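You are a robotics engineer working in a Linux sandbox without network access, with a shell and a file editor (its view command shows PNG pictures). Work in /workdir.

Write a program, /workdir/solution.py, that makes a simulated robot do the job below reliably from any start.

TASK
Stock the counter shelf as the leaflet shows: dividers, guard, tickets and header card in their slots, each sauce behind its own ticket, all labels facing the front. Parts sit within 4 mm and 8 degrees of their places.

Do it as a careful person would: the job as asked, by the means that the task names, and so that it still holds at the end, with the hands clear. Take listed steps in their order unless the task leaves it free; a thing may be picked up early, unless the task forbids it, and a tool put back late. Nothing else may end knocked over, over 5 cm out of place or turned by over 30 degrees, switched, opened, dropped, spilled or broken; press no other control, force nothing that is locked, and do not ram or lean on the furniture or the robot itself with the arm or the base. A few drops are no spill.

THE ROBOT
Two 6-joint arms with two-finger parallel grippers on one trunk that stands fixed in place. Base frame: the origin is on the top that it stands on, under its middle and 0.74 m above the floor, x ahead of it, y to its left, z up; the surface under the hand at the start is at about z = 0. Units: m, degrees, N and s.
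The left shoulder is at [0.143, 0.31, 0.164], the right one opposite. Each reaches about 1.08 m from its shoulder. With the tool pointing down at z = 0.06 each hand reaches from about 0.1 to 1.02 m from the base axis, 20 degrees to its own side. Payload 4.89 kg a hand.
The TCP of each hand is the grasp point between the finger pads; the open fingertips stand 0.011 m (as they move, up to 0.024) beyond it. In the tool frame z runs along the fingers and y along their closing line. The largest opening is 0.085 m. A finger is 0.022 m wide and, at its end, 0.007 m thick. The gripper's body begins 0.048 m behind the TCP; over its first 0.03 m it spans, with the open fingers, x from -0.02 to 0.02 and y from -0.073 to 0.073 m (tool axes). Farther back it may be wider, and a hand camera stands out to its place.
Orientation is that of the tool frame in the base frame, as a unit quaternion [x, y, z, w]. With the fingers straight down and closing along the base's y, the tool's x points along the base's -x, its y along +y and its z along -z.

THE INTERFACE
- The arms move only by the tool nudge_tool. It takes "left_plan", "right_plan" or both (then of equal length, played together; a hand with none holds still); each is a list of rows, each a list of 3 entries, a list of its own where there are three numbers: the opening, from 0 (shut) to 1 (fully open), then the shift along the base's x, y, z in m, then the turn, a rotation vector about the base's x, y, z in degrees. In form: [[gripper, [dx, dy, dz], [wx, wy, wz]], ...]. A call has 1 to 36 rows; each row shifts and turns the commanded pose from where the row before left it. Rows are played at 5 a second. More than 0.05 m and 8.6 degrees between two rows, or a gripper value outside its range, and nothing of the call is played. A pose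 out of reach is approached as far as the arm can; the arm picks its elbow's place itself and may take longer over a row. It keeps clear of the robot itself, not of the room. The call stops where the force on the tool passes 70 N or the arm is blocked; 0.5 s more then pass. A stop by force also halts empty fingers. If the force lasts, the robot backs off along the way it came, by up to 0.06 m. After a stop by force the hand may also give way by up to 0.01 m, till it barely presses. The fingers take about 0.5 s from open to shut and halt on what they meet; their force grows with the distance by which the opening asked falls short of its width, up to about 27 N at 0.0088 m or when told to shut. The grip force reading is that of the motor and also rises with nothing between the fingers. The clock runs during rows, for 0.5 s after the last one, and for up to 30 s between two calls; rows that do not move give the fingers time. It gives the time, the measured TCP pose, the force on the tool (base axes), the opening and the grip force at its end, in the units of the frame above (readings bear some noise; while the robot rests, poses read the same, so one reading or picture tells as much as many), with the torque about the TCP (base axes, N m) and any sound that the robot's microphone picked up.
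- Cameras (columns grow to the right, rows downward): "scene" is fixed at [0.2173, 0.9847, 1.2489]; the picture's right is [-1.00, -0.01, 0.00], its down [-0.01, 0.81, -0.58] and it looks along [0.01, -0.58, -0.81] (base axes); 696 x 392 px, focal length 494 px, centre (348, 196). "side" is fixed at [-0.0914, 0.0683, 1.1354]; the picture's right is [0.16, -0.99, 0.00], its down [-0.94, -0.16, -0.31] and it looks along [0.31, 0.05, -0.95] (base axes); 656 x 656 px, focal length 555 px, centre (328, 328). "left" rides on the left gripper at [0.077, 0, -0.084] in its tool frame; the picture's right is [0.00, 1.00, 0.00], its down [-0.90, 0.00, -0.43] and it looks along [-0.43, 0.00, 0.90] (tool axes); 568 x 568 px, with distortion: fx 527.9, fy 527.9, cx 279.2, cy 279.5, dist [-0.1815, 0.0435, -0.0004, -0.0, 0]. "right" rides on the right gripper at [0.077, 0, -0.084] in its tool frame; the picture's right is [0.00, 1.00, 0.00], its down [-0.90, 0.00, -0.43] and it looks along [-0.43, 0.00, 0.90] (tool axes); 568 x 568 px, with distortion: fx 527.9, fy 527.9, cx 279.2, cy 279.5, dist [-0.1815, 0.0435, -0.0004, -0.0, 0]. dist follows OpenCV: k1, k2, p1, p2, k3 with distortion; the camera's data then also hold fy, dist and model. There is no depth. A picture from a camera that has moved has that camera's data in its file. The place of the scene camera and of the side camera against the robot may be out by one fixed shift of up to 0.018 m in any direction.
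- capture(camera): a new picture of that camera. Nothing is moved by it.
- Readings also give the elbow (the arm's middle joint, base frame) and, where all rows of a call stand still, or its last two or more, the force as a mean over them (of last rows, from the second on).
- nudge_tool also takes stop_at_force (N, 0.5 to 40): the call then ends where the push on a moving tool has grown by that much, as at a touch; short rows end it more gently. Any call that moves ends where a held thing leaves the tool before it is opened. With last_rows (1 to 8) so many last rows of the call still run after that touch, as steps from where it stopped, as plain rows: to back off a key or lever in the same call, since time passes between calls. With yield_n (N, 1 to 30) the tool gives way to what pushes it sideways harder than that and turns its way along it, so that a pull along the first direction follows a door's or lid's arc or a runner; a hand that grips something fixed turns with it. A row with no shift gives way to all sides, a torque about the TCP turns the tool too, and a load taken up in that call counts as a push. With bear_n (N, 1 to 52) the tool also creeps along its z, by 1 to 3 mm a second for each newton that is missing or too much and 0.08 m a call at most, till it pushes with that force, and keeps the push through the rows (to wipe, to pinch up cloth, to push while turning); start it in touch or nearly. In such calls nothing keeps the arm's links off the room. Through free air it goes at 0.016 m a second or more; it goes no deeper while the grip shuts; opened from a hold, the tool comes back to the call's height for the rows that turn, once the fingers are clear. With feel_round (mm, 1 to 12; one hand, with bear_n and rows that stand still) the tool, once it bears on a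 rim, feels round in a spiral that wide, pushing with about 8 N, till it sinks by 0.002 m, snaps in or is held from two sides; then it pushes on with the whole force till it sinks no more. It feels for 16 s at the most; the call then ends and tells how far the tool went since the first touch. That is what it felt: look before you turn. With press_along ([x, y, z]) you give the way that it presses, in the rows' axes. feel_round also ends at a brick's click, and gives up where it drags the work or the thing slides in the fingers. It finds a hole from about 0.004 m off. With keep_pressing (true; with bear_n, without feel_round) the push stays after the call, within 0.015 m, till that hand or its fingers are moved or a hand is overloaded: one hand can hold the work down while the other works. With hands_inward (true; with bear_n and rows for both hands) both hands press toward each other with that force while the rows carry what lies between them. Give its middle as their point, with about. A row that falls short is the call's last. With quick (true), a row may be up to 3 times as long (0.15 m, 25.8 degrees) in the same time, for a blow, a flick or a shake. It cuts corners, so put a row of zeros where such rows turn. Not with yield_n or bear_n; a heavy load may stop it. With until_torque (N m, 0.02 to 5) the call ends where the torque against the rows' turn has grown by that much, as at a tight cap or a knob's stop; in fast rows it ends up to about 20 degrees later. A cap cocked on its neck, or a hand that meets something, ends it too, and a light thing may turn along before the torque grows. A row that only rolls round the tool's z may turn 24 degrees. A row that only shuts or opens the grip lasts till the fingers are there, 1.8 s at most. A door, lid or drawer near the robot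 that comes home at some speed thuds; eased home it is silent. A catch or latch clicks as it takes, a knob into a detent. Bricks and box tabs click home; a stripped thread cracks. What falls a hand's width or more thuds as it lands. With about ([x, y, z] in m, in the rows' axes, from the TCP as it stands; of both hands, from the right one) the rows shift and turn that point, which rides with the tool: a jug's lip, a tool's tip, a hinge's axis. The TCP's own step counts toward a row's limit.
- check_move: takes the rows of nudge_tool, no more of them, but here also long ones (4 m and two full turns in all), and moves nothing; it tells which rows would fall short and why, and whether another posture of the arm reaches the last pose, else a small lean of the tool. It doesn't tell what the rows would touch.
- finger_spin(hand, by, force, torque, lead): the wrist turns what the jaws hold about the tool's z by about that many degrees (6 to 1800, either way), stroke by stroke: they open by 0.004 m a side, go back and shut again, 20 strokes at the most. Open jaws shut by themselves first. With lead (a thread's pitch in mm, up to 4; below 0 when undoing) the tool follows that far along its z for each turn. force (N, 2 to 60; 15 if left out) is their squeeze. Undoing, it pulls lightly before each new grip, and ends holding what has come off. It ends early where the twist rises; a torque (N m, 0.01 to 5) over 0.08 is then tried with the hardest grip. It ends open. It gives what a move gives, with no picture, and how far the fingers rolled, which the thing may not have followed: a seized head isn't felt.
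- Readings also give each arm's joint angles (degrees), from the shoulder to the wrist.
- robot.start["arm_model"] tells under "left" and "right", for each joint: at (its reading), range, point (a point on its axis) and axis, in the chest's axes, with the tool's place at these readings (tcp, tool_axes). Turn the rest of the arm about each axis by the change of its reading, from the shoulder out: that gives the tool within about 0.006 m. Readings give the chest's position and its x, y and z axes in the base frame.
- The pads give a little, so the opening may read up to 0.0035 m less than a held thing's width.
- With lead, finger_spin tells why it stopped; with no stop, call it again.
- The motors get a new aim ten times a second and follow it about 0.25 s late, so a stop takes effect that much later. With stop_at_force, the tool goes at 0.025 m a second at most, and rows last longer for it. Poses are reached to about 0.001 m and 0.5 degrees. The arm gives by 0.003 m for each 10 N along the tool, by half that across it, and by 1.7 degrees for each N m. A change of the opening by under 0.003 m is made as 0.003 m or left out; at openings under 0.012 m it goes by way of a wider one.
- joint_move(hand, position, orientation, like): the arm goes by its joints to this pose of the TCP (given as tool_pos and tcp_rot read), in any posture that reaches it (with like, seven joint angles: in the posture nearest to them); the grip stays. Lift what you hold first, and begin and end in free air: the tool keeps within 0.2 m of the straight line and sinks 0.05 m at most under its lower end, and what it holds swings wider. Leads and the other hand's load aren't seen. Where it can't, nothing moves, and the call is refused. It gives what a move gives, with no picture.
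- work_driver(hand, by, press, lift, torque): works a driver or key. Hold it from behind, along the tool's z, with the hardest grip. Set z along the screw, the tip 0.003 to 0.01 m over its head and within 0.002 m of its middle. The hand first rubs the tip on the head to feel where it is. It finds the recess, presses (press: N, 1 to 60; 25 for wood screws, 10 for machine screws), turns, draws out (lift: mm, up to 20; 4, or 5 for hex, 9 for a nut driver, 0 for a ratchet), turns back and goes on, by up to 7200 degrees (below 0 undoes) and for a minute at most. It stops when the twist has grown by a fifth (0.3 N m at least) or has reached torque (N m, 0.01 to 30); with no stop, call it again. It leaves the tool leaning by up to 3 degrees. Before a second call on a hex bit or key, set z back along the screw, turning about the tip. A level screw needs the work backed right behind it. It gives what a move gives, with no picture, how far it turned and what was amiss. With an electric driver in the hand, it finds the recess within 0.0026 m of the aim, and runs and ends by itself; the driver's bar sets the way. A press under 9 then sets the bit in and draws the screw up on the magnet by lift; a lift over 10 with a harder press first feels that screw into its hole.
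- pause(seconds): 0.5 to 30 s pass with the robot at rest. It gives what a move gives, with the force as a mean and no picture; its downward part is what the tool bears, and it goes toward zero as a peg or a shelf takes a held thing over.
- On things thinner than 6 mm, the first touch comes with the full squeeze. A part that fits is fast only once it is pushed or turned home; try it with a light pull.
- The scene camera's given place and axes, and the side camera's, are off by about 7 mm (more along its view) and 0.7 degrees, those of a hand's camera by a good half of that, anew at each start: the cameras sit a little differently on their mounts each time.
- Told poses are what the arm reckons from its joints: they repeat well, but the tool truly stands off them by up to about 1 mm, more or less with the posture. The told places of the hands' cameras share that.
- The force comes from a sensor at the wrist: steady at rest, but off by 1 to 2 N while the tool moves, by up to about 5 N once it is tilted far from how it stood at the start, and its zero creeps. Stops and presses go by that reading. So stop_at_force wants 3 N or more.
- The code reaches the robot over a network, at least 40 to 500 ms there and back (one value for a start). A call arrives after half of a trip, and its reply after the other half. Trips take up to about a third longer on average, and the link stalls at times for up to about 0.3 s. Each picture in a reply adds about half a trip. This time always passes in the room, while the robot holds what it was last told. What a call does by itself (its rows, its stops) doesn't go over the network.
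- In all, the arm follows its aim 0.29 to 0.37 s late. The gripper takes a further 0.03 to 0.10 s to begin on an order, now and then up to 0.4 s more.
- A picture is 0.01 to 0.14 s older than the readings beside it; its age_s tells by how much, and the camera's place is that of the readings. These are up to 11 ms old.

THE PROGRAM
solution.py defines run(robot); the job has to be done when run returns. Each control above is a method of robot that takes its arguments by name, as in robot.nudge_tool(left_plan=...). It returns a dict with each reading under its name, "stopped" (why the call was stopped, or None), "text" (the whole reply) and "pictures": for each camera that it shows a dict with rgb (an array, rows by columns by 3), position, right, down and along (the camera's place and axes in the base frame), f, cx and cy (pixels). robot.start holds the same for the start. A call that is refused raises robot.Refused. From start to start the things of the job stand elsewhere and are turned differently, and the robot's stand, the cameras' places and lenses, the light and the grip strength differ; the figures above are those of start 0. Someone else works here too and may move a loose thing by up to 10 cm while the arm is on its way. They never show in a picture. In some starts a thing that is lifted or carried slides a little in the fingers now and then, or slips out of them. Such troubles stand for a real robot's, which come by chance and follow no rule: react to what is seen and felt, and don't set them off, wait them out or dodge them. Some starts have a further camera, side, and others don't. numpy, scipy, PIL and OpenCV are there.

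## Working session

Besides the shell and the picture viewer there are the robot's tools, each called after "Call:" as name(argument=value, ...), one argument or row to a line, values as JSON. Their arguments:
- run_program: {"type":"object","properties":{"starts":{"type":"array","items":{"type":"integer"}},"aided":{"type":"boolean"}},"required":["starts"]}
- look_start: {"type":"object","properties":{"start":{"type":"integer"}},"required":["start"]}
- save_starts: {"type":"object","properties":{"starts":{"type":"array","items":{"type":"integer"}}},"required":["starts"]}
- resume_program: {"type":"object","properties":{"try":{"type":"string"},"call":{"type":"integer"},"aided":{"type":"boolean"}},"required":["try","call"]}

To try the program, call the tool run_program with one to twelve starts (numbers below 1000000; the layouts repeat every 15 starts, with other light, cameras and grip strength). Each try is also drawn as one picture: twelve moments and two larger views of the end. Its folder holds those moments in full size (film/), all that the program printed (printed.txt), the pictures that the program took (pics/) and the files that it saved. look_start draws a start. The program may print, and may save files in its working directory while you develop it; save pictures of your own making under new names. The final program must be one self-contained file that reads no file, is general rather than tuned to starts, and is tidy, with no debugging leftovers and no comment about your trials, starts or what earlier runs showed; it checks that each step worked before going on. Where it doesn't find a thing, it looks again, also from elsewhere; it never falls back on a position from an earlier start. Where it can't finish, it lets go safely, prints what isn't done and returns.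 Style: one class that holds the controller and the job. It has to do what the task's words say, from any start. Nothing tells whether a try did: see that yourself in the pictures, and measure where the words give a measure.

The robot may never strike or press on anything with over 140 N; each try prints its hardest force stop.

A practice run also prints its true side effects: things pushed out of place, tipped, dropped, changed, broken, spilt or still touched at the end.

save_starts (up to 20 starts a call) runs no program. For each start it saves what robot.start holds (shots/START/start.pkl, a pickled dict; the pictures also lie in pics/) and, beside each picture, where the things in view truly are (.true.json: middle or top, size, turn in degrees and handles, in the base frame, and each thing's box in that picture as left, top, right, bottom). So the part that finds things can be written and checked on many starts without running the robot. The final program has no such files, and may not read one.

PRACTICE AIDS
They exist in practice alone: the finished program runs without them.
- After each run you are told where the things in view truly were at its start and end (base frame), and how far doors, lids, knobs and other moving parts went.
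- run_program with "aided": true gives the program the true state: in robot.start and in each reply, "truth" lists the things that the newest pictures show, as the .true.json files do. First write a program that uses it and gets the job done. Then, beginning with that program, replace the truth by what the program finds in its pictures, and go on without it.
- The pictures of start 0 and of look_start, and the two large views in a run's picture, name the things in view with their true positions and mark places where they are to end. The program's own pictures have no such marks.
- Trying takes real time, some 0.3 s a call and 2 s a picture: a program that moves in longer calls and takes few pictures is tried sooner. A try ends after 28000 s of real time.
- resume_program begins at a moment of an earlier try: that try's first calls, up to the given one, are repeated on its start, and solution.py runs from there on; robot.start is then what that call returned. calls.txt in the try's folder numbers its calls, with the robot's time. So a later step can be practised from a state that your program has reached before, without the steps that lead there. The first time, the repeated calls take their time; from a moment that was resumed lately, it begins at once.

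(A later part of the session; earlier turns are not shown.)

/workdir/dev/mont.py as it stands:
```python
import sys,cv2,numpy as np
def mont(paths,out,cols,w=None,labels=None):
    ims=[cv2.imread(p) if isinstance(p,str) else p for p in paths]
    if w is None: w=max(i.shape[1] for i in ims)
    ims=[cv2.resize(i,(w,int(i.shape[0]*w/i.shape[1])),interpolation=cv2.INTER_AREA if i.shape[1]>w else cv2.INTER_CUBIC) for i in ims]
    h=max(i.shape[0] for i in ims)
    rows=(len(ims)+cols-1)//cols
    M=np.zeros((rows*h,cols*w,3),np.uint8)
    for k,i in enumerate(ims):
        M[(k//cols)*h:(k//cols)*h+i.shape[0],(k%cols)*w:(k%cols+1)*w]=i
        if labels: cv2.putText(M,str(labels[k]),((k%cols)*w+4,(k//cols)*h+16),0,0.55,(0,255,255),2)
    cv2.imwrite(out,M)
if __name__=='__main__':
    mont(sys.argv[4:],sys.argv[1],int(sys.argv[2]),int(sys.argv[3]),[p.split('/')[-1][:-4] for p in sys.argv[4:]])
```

View /workdir/dev/m0.png

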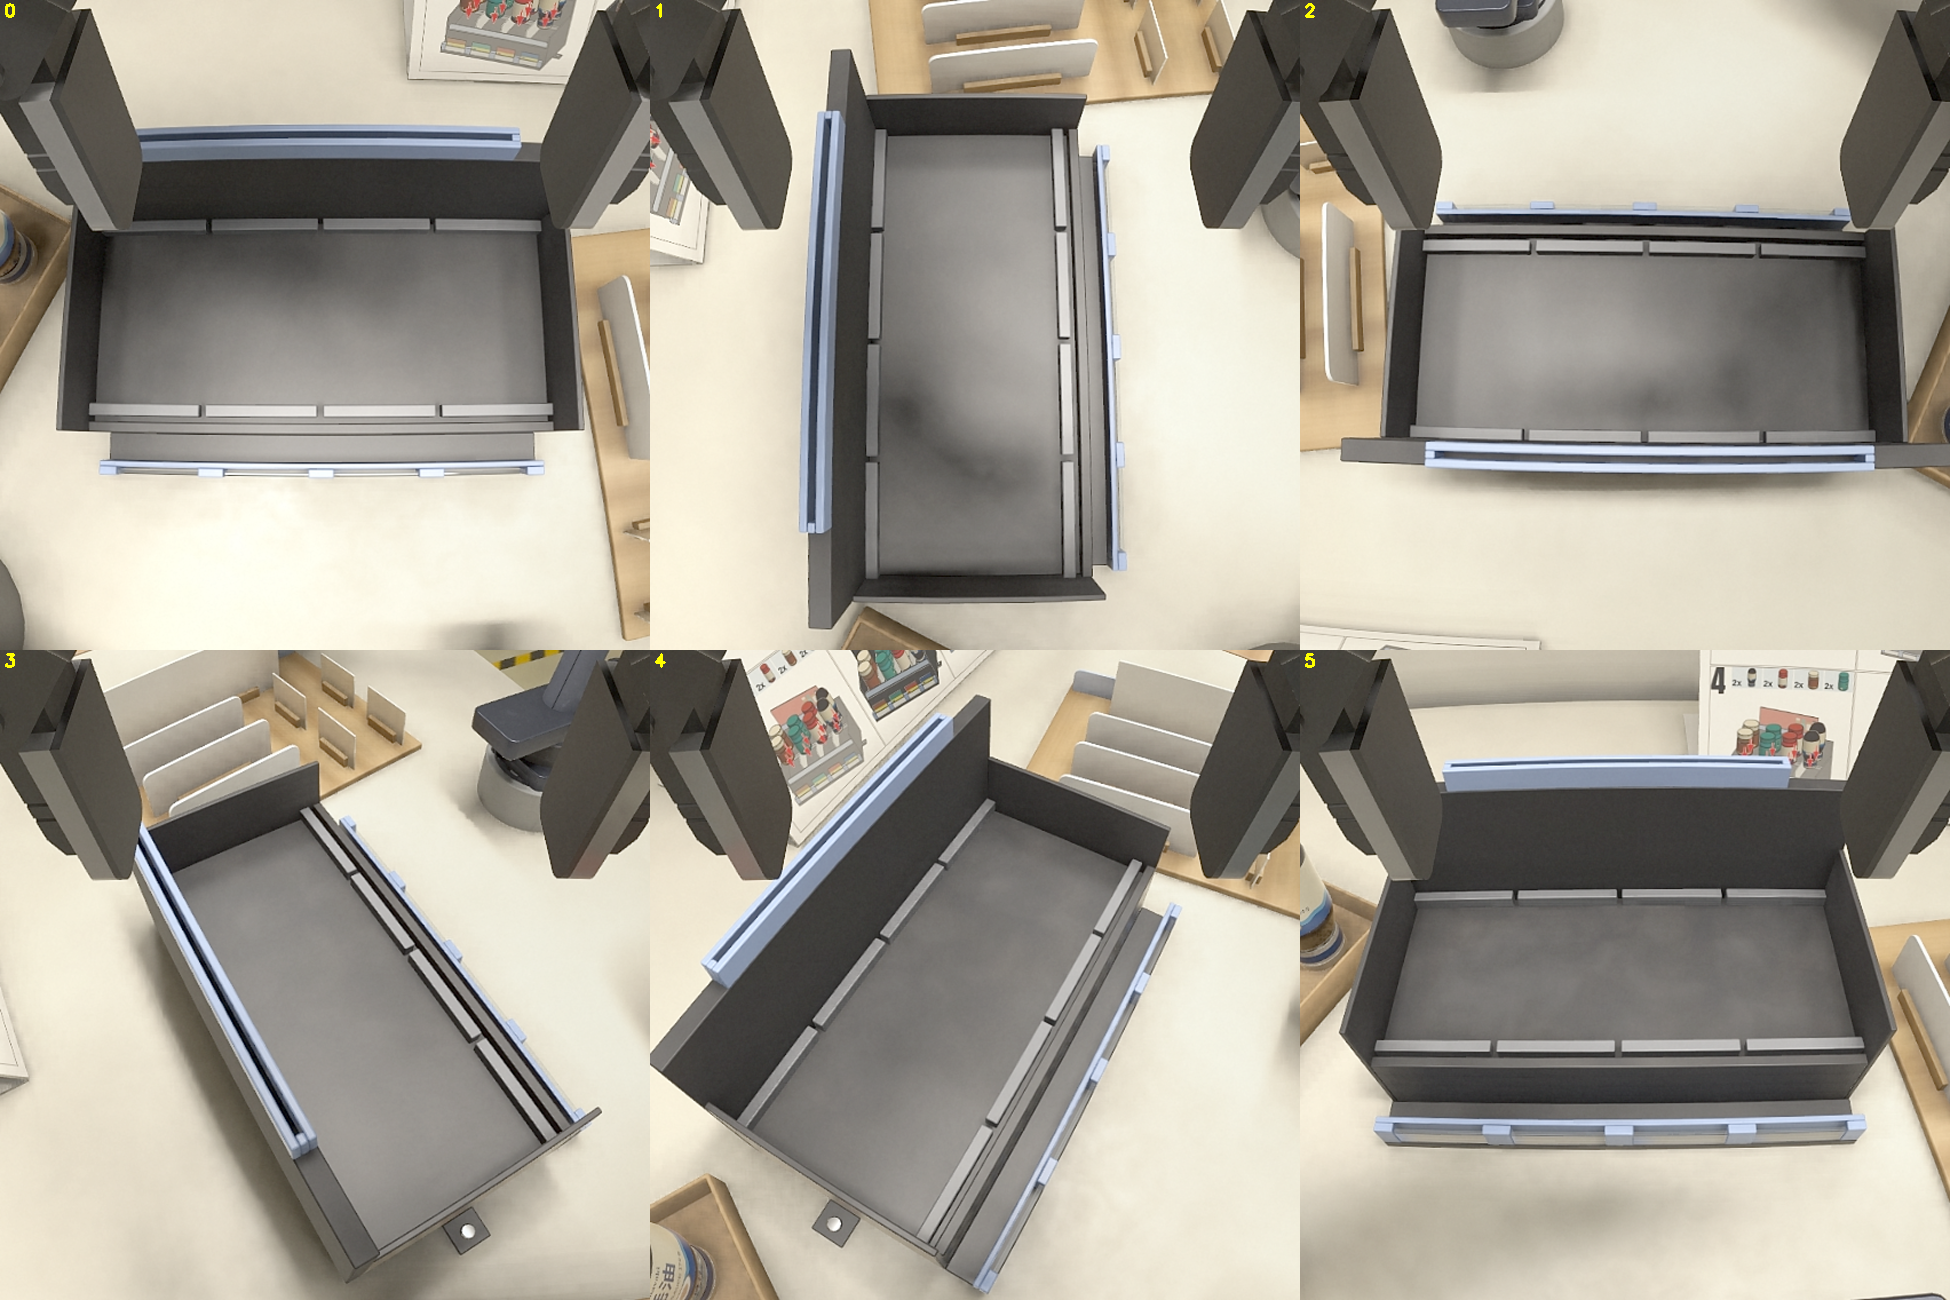

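View /workdir/dev/m1.png

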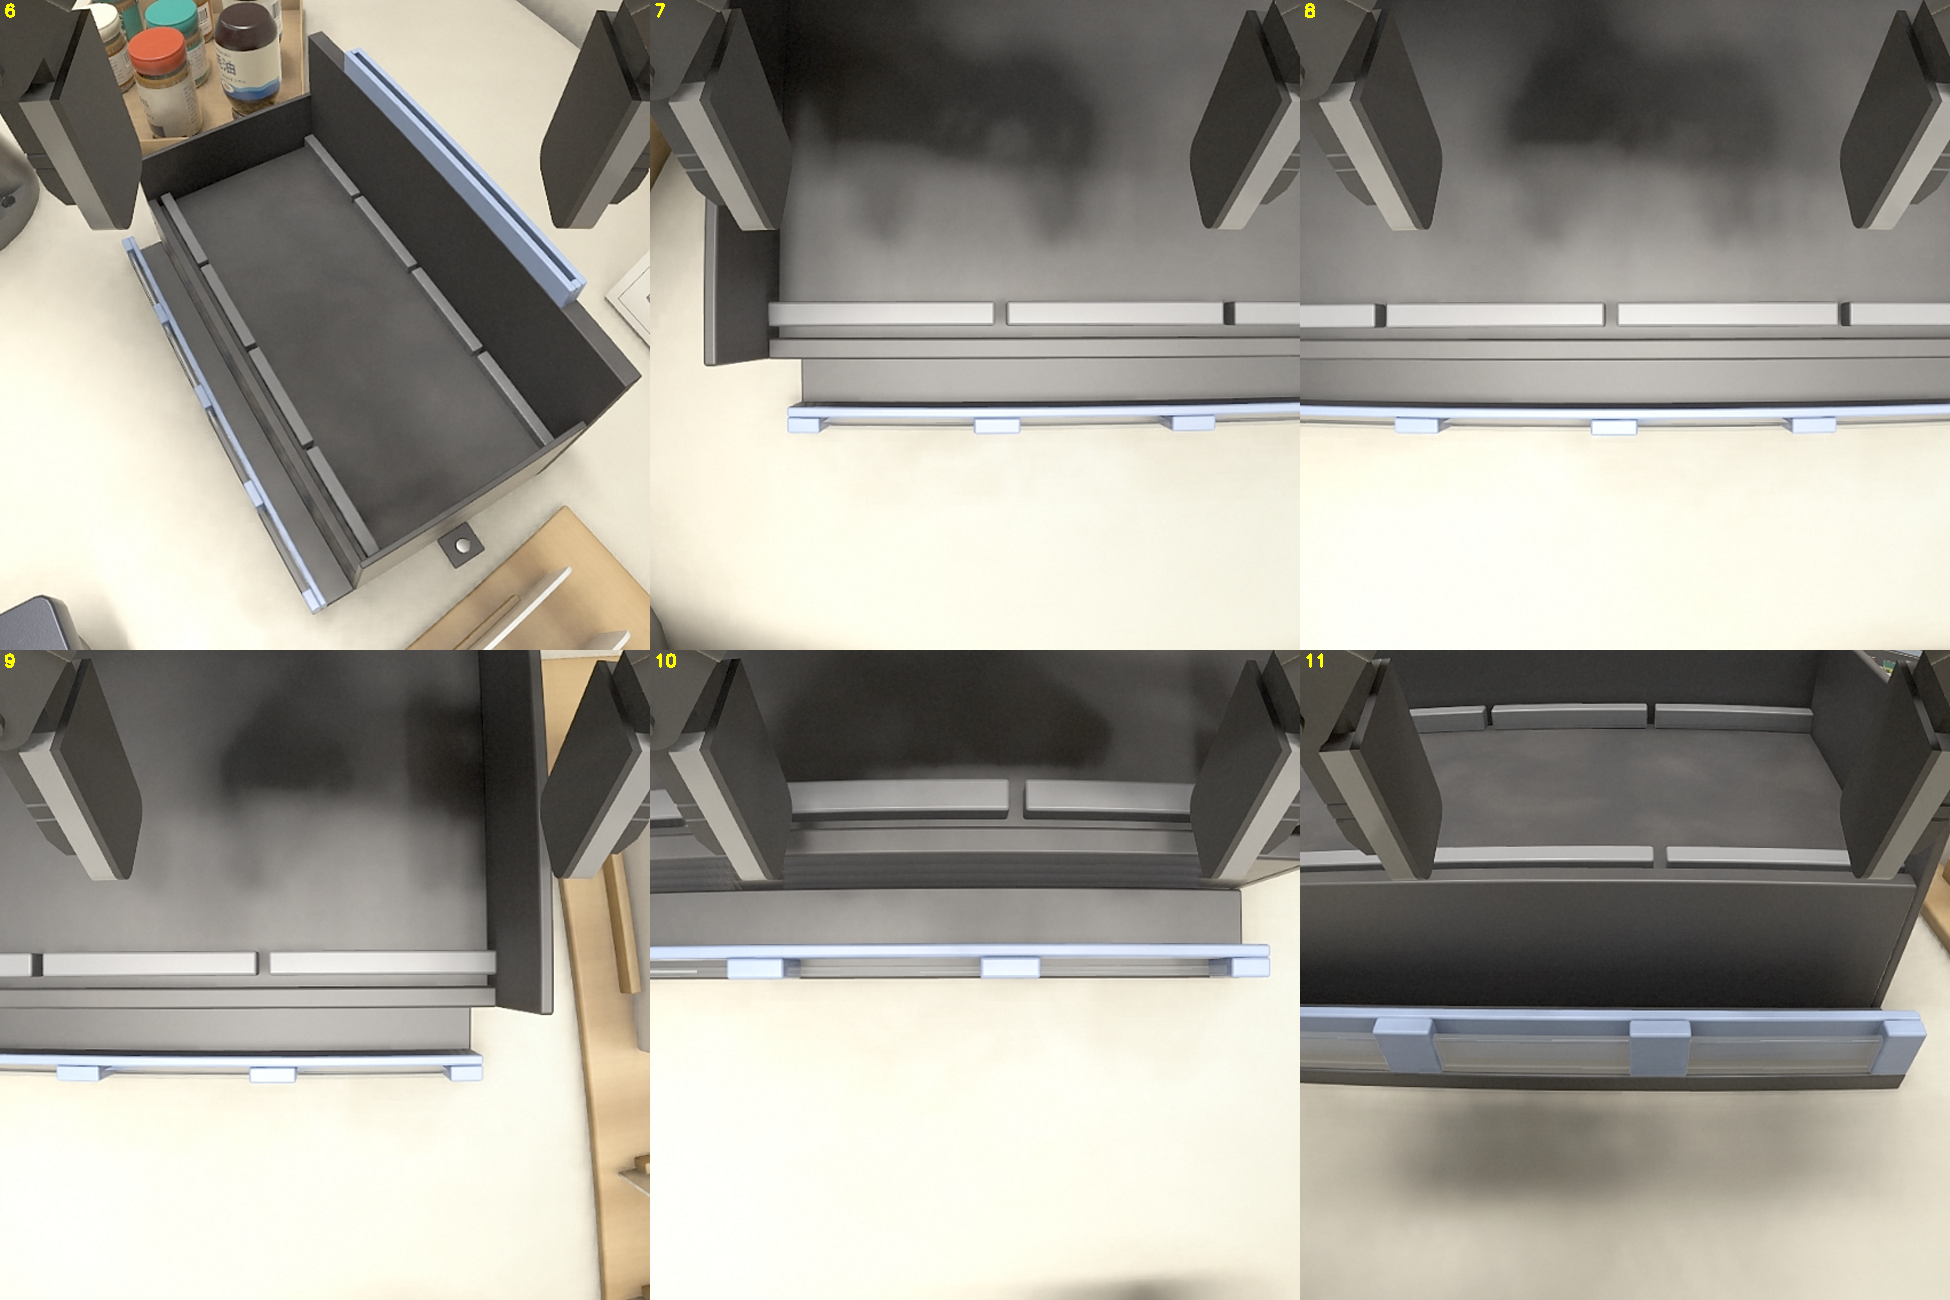

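View /workdir/dev/m2.png

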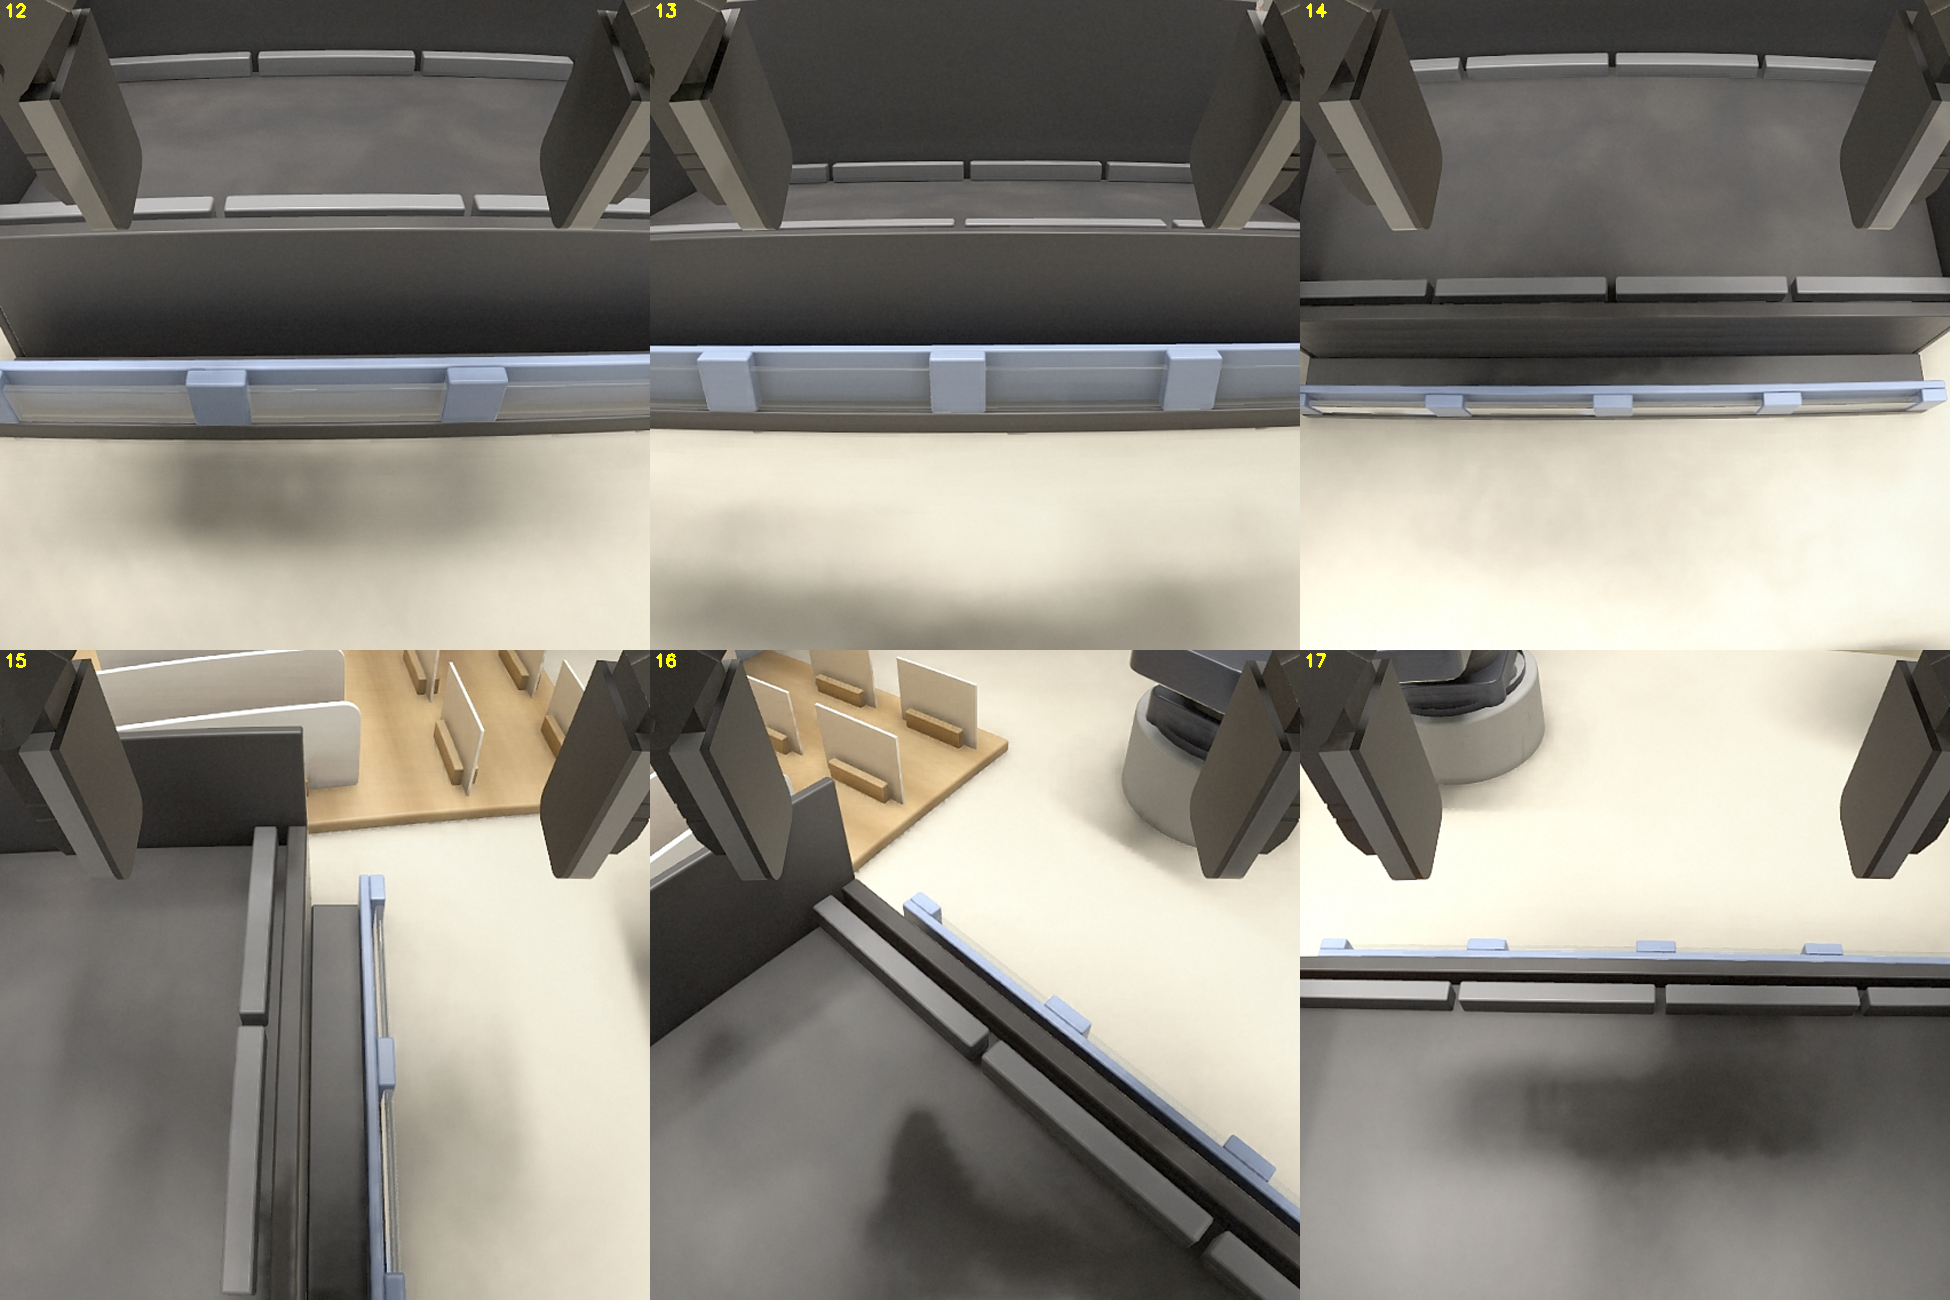

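View /workdir/dev/m3.png

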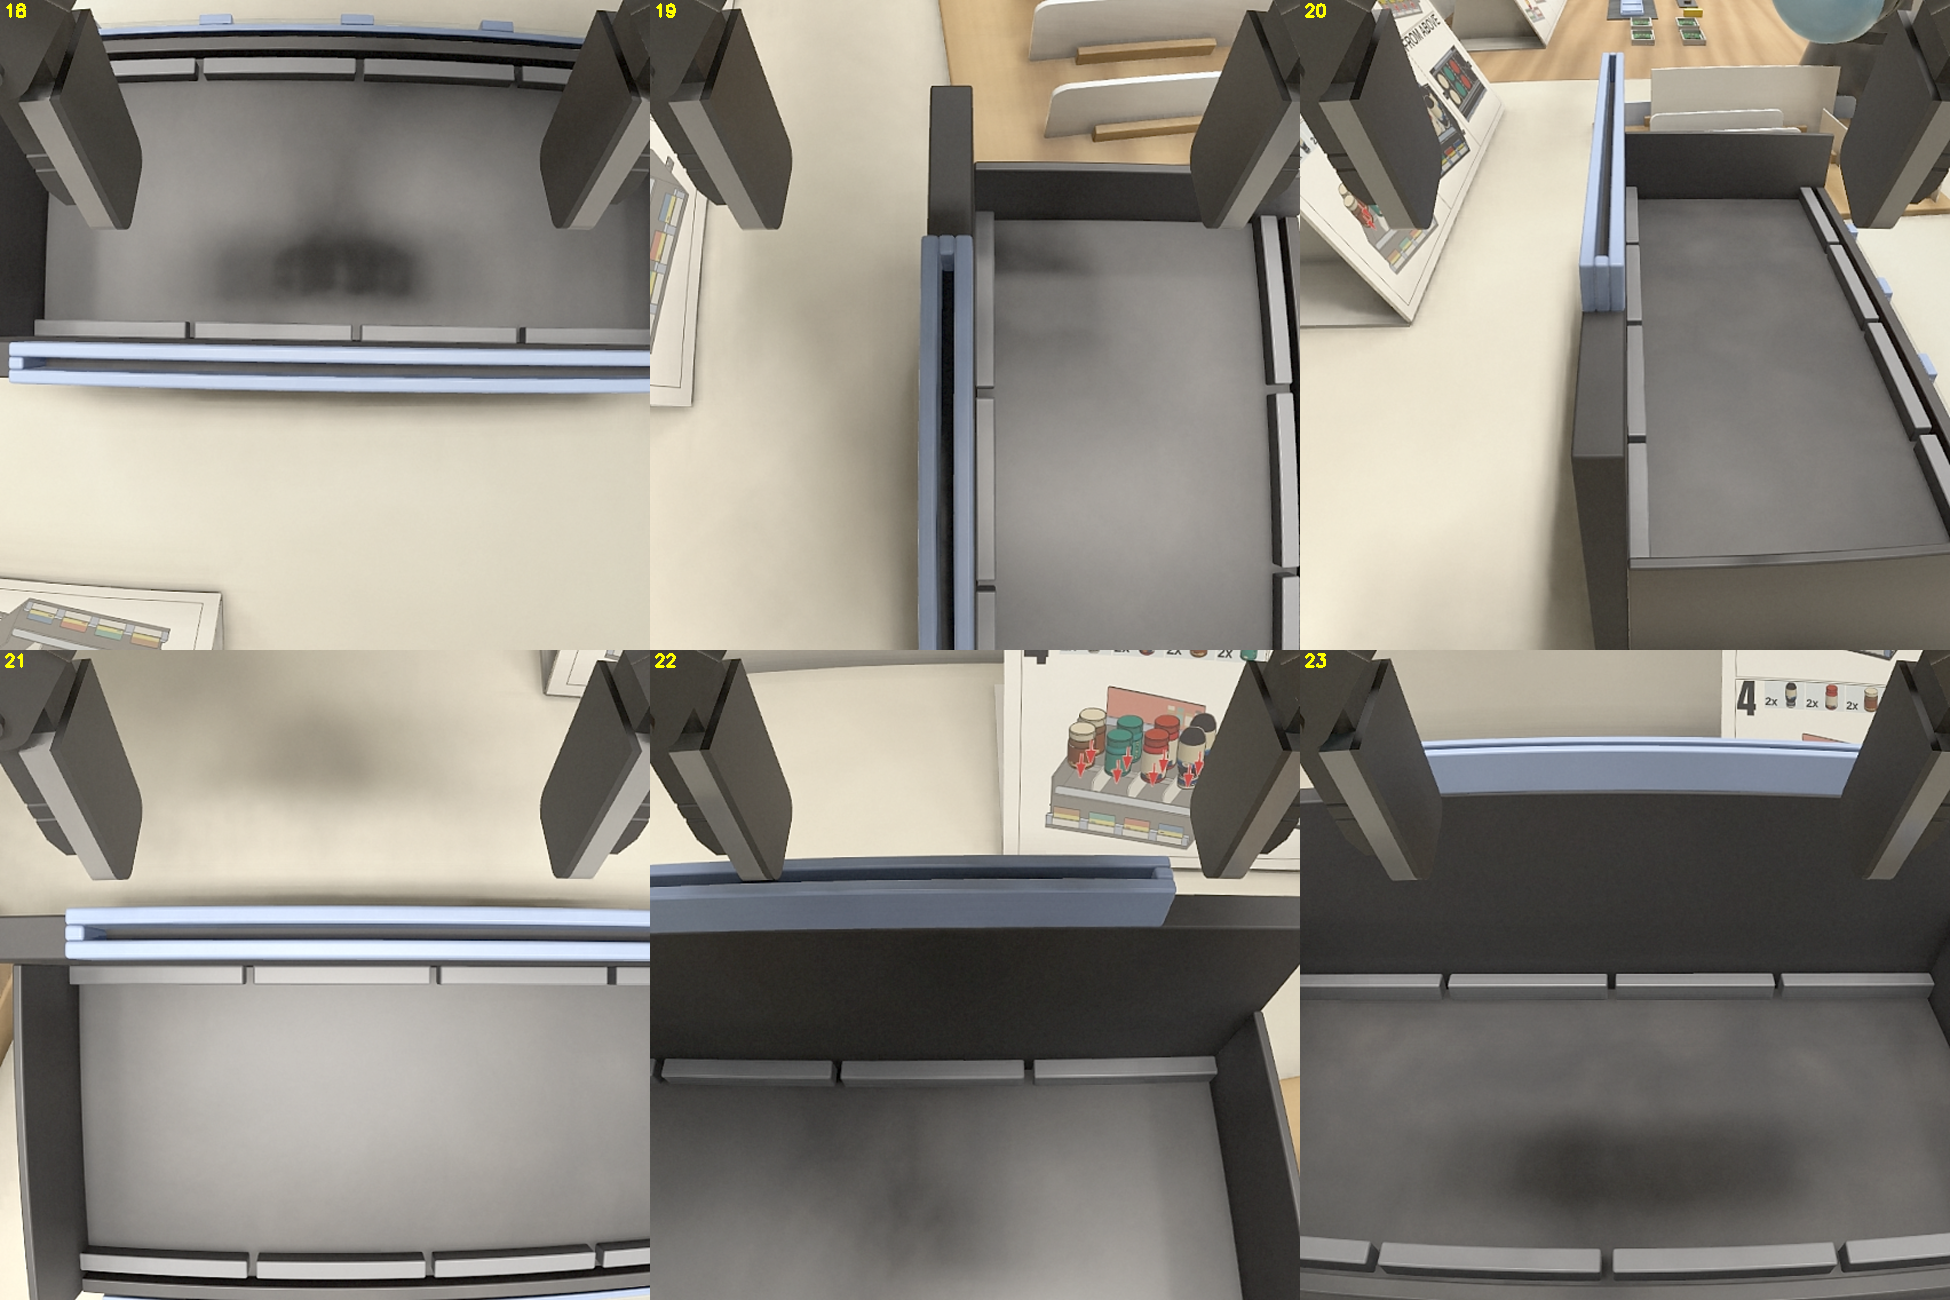

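```bash
cd /workdir; cat > dev/geo.py <<'E'
import numpy as np, cv2, pickle
from scipy.spatial.transform import Rotation as Rot
np.set_printoptions(precision=4,suppress=True,linewidth=160)
def load(p): return pickle.load(open(p,'rb'))
def KD(p): return np.array([[p['f'],0,p['cx']],[0,p.get('fy',p['f']),p['cy']],[0,0,1.]]),np.array(p.get('dist',np.zeros(5)),float)
def ray(p,uv):
    K,D=KD(p); x=cv2.undistortPointsIter(np.array(uv,float).reshape(1,1,2),K,D,None,None,(3,50,1e-9)).ravel()
    d=x[0]*p['right']+x[1]*p['down']+p['along']; return p['position'],d/np.linalg.norm(d)
def tri(rays):
    A=np.zeros((3,3));b=np.zeros(3)
    for o,d in rays:
        M=np.eye(3)-np.outer(d,d);A+=M;b+=M@o
    x=np.linalg.solve(A,b)
    return x,[round(1000*np.linalg.norm(np.cross(x-o,d)),1) for o,d in rays]
E
python3 - <<'E'
import sys;sys.path.insert(0,'dev')
from geo import *
P=[load(f'runs/004_start0/b{i}.pkl')['pic'] for i in range(24)]
def T(name,*a):
    rs=[]
    for i,x,y in a:
        x%=650;y%=650
        rs.append(ray(P[i],(567.5-x*568/650,567.5-y*568/650)))
    print(name,*tri(rs))
T('hdr top LF',(2,1873,446),(5,1444,766),(21,66,958),(1,831,531))
T('hdr top RF',(0,520,141),(2,1426,446),(5,1789,765),(22,1176,888),(19,972,236))
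T('hdr top RB',(0,518,129),(2,1426,466),(22,1169,857),(19,922,236))
T('hdr bot RF',(5,1787,787),(22,1162,925),(0,516,158))
T('fcomb mid gap L front',(0,317,415),(8,1603,326),(5,1616,1049),(17,1666,986),(14,1606,294),(12,213,209))
T('fcomb mid gap L back',(0,317,404),(8,1603,303),(17,1666,1008),(14,1606,278),(12,212,196))
T('fcomb mid gap R front',(0,324,415),(8,1618,326),(17,1655,986),(14,1616,294),(12,225,209))
T('fcomb R gap L front',(0,436,415),(8,1837,326),(9,256,974),(10,1008,811),(14,1787,294),(11,1653,861))
T('fcomb R end front',(0,553,414),(9,495,974),(15,277,828))
T('lip R end front',(9,495,1006),(15,306,827),(11,1914,886))
T('lip R end back',(9,495,988),(15,291,827))
T('bcomb mid gap L front',(0,318,226),(5,1617,896),(14,1607,63),(21,430,983),(23,1607,986),(13,964,166),(18,360,326))
T('rail R end back top',(9,483,1055),(10,1270,945),(11,1918,1012),(15,360,877),(0,544,461))
T('rail R end front top',(9,483,1080),(10,1270,976),(11,1926,1035),(15,384,876))
T('post2 front top L',(9,250,1082),(10,983,977),(11,1631,1034),(13,1170,359),(12,448,380))
T('post2 front top R',(9,296,1082),(10,1039,977),(11,1690,1034),(13,1220,359),(12,507,380))
T('post2 front bot R',(11,1687,1075),(13,1213,411),(12,498,421))
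T('side R top front outer',(9,552,1013),(0,584,430),(5,1895,1031),(15,302,728))
T('backwall top R front',(19,971,86),(1,850,50),(2,1341,438),(6,641,376))
T('deck R back',(19,994,221),(20,1637,199),(23,1929,1000))
E
```

```text
hdr top LF [0.3524 0.2211 0.1698] [np.float64(2.8), np.float64(1.8), np.float64(3.2), np.float64(4.8)]
hdr top RF [0.3545 0.0148 0.1692] [np.float64(2.6), np.float64(3.1), np.float64(0.6), np.float64(2.1), np.float64(2.2)]
hdr top RB [0.3644 0.0145 0.1679] [np.float64(1.0), np.float64(3.2), np.float64(2.0), np.float64(0.7)]
hdr bot RF [0.3564 0.0113 0.1509] [np.float64(0.9), np.float64(0.5), np.float64(1.0)]
fcomb mid gap L front [0.2203 0.1312 0.0654] [np.float64(13.5), np.float64(12.8), np.float64(13.3), np.float64(8.9), np.float64(12.6), np.float64(60.3)]
fcomb mid gap L back [0.2275 0.1342 0.0638] [np.float64(16.2), np.float64(15.7), np.float64(11.9), np.float64(15.5), np.float64(58.7)]
fcomb mid gap R front [0.2203 0.1299 0.0647] [np.float64(16.4), np.float64(16.1), np.float64(11.1), np.float64(15.3), np.float64(58.4)]
fcomb R gap L front [0.2229 0.043  0.0582] [np.float64(1.7), np.float64(0.7), np.float64(0.6), np.float64(1.3), np.float64(0.5), np.float64(0.6)]
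fcomb R end front [ 0.2221 -0.0354  0.0559] [np.float64(2.2), np.float64(0.4), np.float64(2.5)]
lip R end front [ 0.2108 -0.0331  0.06  ] [np.float64(1.6), np.float64(1.9), np.float64(0.7)]
lip R end back [ 0.2162 -0.0352  0.0566] [np.float64(1.6), np.float64(1.6)]
bcomb mid gap L front [0.3487 0.1193 0.0594] [np.float64(1.6), np.float64(0.5), np.float64(0.4), np.float64(0.3), np.float64(1.1), np.float64(1.2), np.float64(3.1)]
rail R end back top [ 0.1914 -0.0381  0.0271] [np.float64(1.0), np.float64(0.1), np.float64(0.8), np.float64(2.8), np.float64(1.4)]
rail R end front top [ 0.1816 -0.0375  0.028 ] [np.float64(1.6), np.float64(0.5), np.float64(0.7), np.float64(2.4)]
post2 front top L [0.1862 0.0638 0.0205] [np.float64(15.0), np.float64(15.7), np.float64(15.0), np.float64(15.9), np.float64(59.6)]
post2 front top R [0.187  0.0459 0.0198] [np.float64(15.1), np.float64(14.9), np.float64(14.5), np.float64(15.1), np.float64(57.8)]
post2 front bot R [ 0.1965  0.052  -0.0078] [np.float64(22.2), np.float64(26.4), np.float64(47.7)]
side R top front outer [ 0.2117 -0.0376  0.0987] [np.float64(0.8), np.float64(1.5), np.float64(1.4), np.float64(2.8)]
backwall top R front [ 0.3546 -0.0325  0.1576] [np.float64(2.3), np.float64(3.2), np.float64(2.4), np.float64(7.3)]
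deck R back [ 0.345  -0.0317  0.0525] [np.float64(0.7), np.float64(0.8), np.float64(1.3)]
```

```bash
cd /workdir; cat > dev/fitmodel.py <<'E'
import sys;sys.path.insert(0,'/workdir/dev')
from geo import *
from scipy.optimize import least_squares
from scipy.ndimage import map_coordinates
M0=dict(hw=152,pitch=76,gap=4.6,fc0=-66,fc1=-58,bc0=58,bc1=66,ctop=59,deck=51,lip0=-77,lip1=-71,ltop=59,sw=4,stop=98,bw0=66,bw1=78,btop=152,
        h0=66,h1=70,h2=74.5,h3=78.5,htop=168,hl=104,hli=101,r0=-100,r1=-97,rtop=27,p0=-106,pw=8,ptop=27,base=6,rl=156,win=21)
def boxes(m):
    class o: pass
    o.__dict__ if False else None
    g=type('g',(),m); B=[]
    ys=[-g.hw,-g.pitch,0,g.pitch,g.hw]
    for i in range(4):
        a=ys[i]+(g.gap/2 if i else 0); b=ys[i+1]-(g.gap/2 if i<3 else 0)
        B.append(('comb',[g.fc0,a,g.deck],[g.fc1,b,g.ctop])); B.append(('comb',[g.bc0,a,g.deck],[g.bc1,b,g.ctop]))
    B.append(('deck',[g.lip1,-g.hw,0],[g.bw0,g.hw,g.deck]))
    B.append(('lip',[g.lip0,-g.hw,g.base],[g.lip1,g.hw,g.ltop]))
    for s in(-1,1):
        y=sorted([s*g.hw,s*(g.hw+g.sw)]); B.append(('side',[g.lip0,y[0],0],[g.bw0,y[1],g.stop]))
        y=sorted([s*g.hli,s*g.hl]); B.append(('hend',[g.h1,y[0],g.btop],[g.h2,y[1],g.htop]))
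    B.append(('back',[g.bw0,-g.hw-g.sw,0],[g.bw1,g.hw+g.sw,g.btop]))
    B.append(('hdr',[g.h0,-g.hl,g.btop],[g.h1,g.hl,g.htop])); B.append(('hdr',[g.h2,-g.hl,g.btop],[g.h3,g.hl,g.htop]))
    B.append(('rail',[g.r0,-g.rl,g.base],[g.r1,g.rl,g.rtop]))
    for y in(-g.pitch,0,g.pitch): B.append(('post',[g.p0,y-g.pw,g.base],[g.r0,y+g.pw,g.ptop]))
    B.append(('post',[g.p0,-g.rl,g.base],[g.r0,-2*g.pitch+g.pw,g.ptop]));B.append(('post',[g.p0,2*g.pitch-g.pw,g.base],[g.r0,g.rl,g.ptop]))
    B.append(('base',[g.p0,-g.rl,0],[g.lip0,g.rl,g.base]))
    return B
def samples(B):
    S=[]  # box, axis, fractions
    for k,(n,lo,hi) in enumerate(B):
        for ax in range(3):
            L=hi[ax]-lo[ax]; N=max(2,min(int(L/5),30))
            for a in(0,1):
                for b in(0,1):
                    for t in (np.arange(N)+1)/(N+1):
                        f=[0,0,0];f[ax]=t;f[(ax+1)%3]=a;f[(ax+2)%3]=b;S.append([k,ax]+f)
    return np.array(S)
def pts(B,S):
    lo=np.array([b[1] for b in B],float);hi=np.array([b[2] for b in B],float);k=S[:,0].astype(int)
    return (lo[k]+S[:,2:]*(hi[k]-lo[k]))/1000,lo/1000,hi/1000
def visible(P,c,lo,hi,e=0.0002):
    d=c-P; d[np.abs(d)<1e-9]=1e-9
    t0=(lo[None]+e-P[:,None])/d[:,None];t1=(hi[None]-e-P[:,None])/d[:,None]
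    a=np.minimum(t0,t1).max(2);b=np.maximum(t0,t1).min(2)
    return ~((b>np.maximum(a,0))).any(1)
def proj(p,C,c,X):
    x=(X-c)@C; u=x[:,:2]/np.maximum(x[:,2:],1e-3); r2=(u**2).sum(1,keepdims=True); k=p['dist']
    v=u*(1+k[0]*r2+k[1]*r2**2); v=v+np.c_[2*k[2]*u[:,0]*u[:,1],k[2]*(r2[:,0]+2*u[:,1]**2)]
    return v*p['f']+[p['cx'],p['cy']],r2[:,0]
def cam(p,mount,dv):
    C=np.c_[p['right'],p['down'],p['along']]
    c=p['position']+C@mount[:3]/1000+dv[:3]/1000
    return Rot.from_rotvec(dv[3:],degrees=True).as_matrix()@C@Rot.from_rotvec(mount[3:],degrees=True).as_matrix(),c
def inshelf(C,c,pose):
    R=Rot.from_euler('z',pose[2],degrees=True).as_matrix()
    return R.T@C,R.T@(c-[pose[0]/1000,pose[1]/1000,0])
def fingermask(uv): return ~((uv[:,1]>360)&((uv[:,0]<104)|(uv[:,0]>436)))&(uv>6).all(1)&(uv<561).all(1)
def draw(p,C,c,B,sc=2):
    S=[]
    for k,(n,lo,hi) in enumerate(B):
        for ax in range(3):
            N=int((hi[ax]-lo[ax])/1.5)+2
            for a in(0,1):
                for b in(0,1):
                    for t in np.linspace(0,1,N):
                        f=[0,0,0];f[ax]=t;f[(ax+1)%3]=a;f[(ax+2)%3]=b;S.append([k,ax]+f)
    P,lo,hi=pts(B,np.array(S));v=visible(P,c,lo,hi);uv,r2=proj(p,C,c,P[v])
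    im=cv2.resize((255*(p['rgb'][...,::-1]/255.)**0.6).astype(np.uint8),None,fx=sc,fy=sc,interpolation=cv2.INTER_CUBIC)
    for q in uv[r2<1]:
        x,y=np.round((q+0.5)*sc-0.5).astype(int)
        if 0<=x<im.shape[1] and 0<=y<im.shape[0]: im[y,x]=(0,0,255)
    return im[::-1,::-1].copy()
if __name__=='__main__':
    PP=[load(f'/workdir/runs/004_start0/b{i}.pkl')['pic'] for i in range(24)]
    G=[cv2.GaussianBlur(np.log(p['rgb'].astype(np.float32).mean(2)+12),(0,0),0.7) for p in PP]
    keys=list(M0);m=dict(M0);pose=np.array([288,118,0.]);mount=np.zeros(6);DV=np.zeros((24,6))
    S=samples(boxes(m))
    for it,rad in enumerate([12,12,10,8,8,6,5,4,4,3,3,2.5,2.5,2,2]):
        B=boxes(m);P,lo,hi=pts(B,S);obs=[]
        for i,p in enumerate(PP):
            C,c=inshelf(*cam(p,mount,DV[i]),pose)
            uv,r2=proj(p,C,c,P);ok=fingermask(uv)&(r2<1)&visible(P,c,lo,hi)&(P[:,2]>0.001)
            if it<5: ok&=np.array([B[int(k)][0] in('comb','post','hdr','rail') for k in S[:,0]])&(S[:,4]==1)
            idx=np.where(ok)[0];uv=uv[idx]
            t=proj(p,C,c,P[idx]+1e-4*np.eye(3)[S[idx,1].astype(int)])[0]-uv;l=np.linalg.norm(t,axis=1,keepdims=True);t/=l;n=np.c_[-t[:,1],t[:,0]]
            s=np.arange(-rad-.5,rad+.51,0.25);q=uv[:,None]+s[None,:,None]*n[:,None]
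            pr=sum(map_coordinates(G[i],[q[...,1]+a*t[:,1:],q[...,0]+a*t[:,:1]],order=1) for a in(-1,0,1))/3
            g=np.abs(pr[:,4:]-pr[:,:-4]);s=s[2:-2];w=g*np.exp(-0.5*(s/rad)**2);j=w.argmax(1);gm=g[np.arange(len(j)),j]
            k=(gm>0.05)&(j>0)&(j<len(s)-1)&(l[:,0]>0.03)
            obs.append((idx[k],n[k],(uv+s[j][:,None]*n)[k],np.minimum(gm[k]/0.2,1)))
        free=keys if it>=3 else []
        def unpack(x):
            mm=dict(m);mm.update(zip(free,x[153:]));return x[:3],x[3:9],x[9:153].reshape(24,6),mm
        def res(x):
            po,mo,dv,mm=unpack(x);P=pts(boxes(mm),S)[0];r=[]
            for i,p in enumerate(PP):
                idx,n,q,w=obs[i];C,c=inshelf(*cam(p,mo,dv[i]),po)
                r.append(((proj(p,C,c,P[idx])[0]-q)*n).sum(1))
            return np.concatenate(r)
        x=np.r_[pose,mount,DV.ravel(),[m[k] for k in free]];x0=np.r_[pose,np.zeros(150),[M0[k] for k in free]]
        sig=np.r_[[1e3]*3,[3]*3,[.4]*3,np.tile([.3]*3+[.06]*3,24),[2]*len(free)]
        r=res(x);J=np.array([(res(x+1e-3*e)-r)/1e-3 for e in np.eye(len(x))]).T;W0=np.concatenate([o[3] for o in obs])*0.1
        d=np.zeros(len(x))
        for _ in range(15):
            e=r+J@d;W=W0/(1+(e/max(0.6,rad/4))**2)
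            d=np.linalg.solve(J.T@(J*W[:,None])+np.diag(sig**-2.),-J.T@(W*r)-(x-x0)/sig**2)
        pose,mount,DV,m=unpack(x+d);print(it,len(r),np.median(np.abs(e)).round(2),pose,mount,flush=True)
    print({k:round(float(v),2) for k,v in m.items()});print(DV.std(0))
    pickle.dump((pose,mount,DV,m),open('/workdir/dev/model0.pkl','wb'))
    for i,p in enumerate(PP): cv2.imwrite(f'/workdir/dev/o{i}.png',draw(p,*inshelf(*cam(p,mount,DV[i]),pose),boxes(m)))
E
time python3 dev/fitmodel.py; python3 dev/mont.py dev/m0.png 2 1000 dev/o{4,9,11,19}.png
```

```text
0 6541 1.31 [288.2395 118.856   -0.1018] [ 2.8707  0.8191 -1.9534  0.3553 -0.157   0.2107]
1 6621 1.3 [288.2431 118.9113  -0.116 ] [ 2.9918  0.7128 -2.0019  0.3416 -0.1589  0.2317]
2 6532 1.05 [288.2467 118.9256  -0.1176] [ 3.0428  0.6085 -1.7742  0.3249 -0.1642  0.2405]
3 6553 0.36 [288.7517 118.8788  -0.1008] [ 2.9593  0.5185 -2.3734  0.2359 -0.1432  0.2343]
4 5639 0.36 [288.7434 118.8583  -0.1075] [ 2.9074  0.5905 -2.2985  0.2526 -0.134   0.2402]
5 15121 0.54 [288.8357 118.9666  -0.0827] [ 3.0776  0.3539 -2.4792  0.1839 -0.1555  0.22  ]
6 15066 0.48 [288.829  118.9719  -0.0783] [ 3.0617  0.3492 -2.5116  0.1842 -0.153   0.2165]
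7 15013 0.44 [288.8111 118.9672  -0.0821] [ 3.0513  0.3709 -2.5537  0.1887 -0.1509  0.2216]
8 15027 0.48 [288.807  118.967   -0.0792] [ 3.0548  0.3805 -2.5582  0.1915 -0.152   0.2186]
9 14858 0.35 [288.7871 118.9676  -0.0792] [ 3.0464  0.4007 -2.5778  0.1987 -0.1502  0.2182]
10 14848 0.28 [288.7802 118.9678  -0.0782] [ 3.0349  0.4027 -2.5804  0.1997 -0.1477  0.2176]
11 14862 0.28 [288.7678 118.9668  -0.0787] [ 3.0251  0.4093 -2.5792  0.2028 -0.1457  0.2181]
12 14862 0.26 [288.766  118.9672  -0.0793] [ 3.022   0.4177 -2.5843  0.2045 -0.1451  0.2188]
13 14850 0.26 [288.761  118.9704  -0.0792] [ 3.0047  0.4197 -2.5924  0.2052 -0.1414  0.2186]
14 14857 0.25 [288.7616 118.971   -0.0804] [ 3.003   0.4229 -2.6     0.2054 -0.141   0.2198]
{'hw': 151.88, 'pitch': 76.01, 'gap': 4.1, 'fc0': -66.59, 'fc1': -59.11, 'bc0': 58.62, 'bc1': 66.06, 'ctop': 59.87, 'deck': 50.25, 'lip0': -77.63, 'lip1': -71.24, 'ltop': 59.84, 'sw': 3.75, 'stop': 100.35, 'bw0': 66.34, 'bw1': 78.11, 'btop': 150.47, 'h0': 66.27, 'h1': 70.46, 'h2': 74.33, 'h3': 78.3, 'htop': 165.89, 'hl': 105.73, 'hli': 101.27, 'r0': -97.38, 'r1': -97.37, 'rtop': 27.95, 'p0': -107.16, 'pw': 8.59, 'ptop': 27.63, 'base': 7.73, 'rl': 155.86, 'win': 21.0}
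[0.0641 0.0622 0.058  0.0097 0.013  0.0114]
real	0m22.717s
user	0m28.762s
sys	0m0.387s
```

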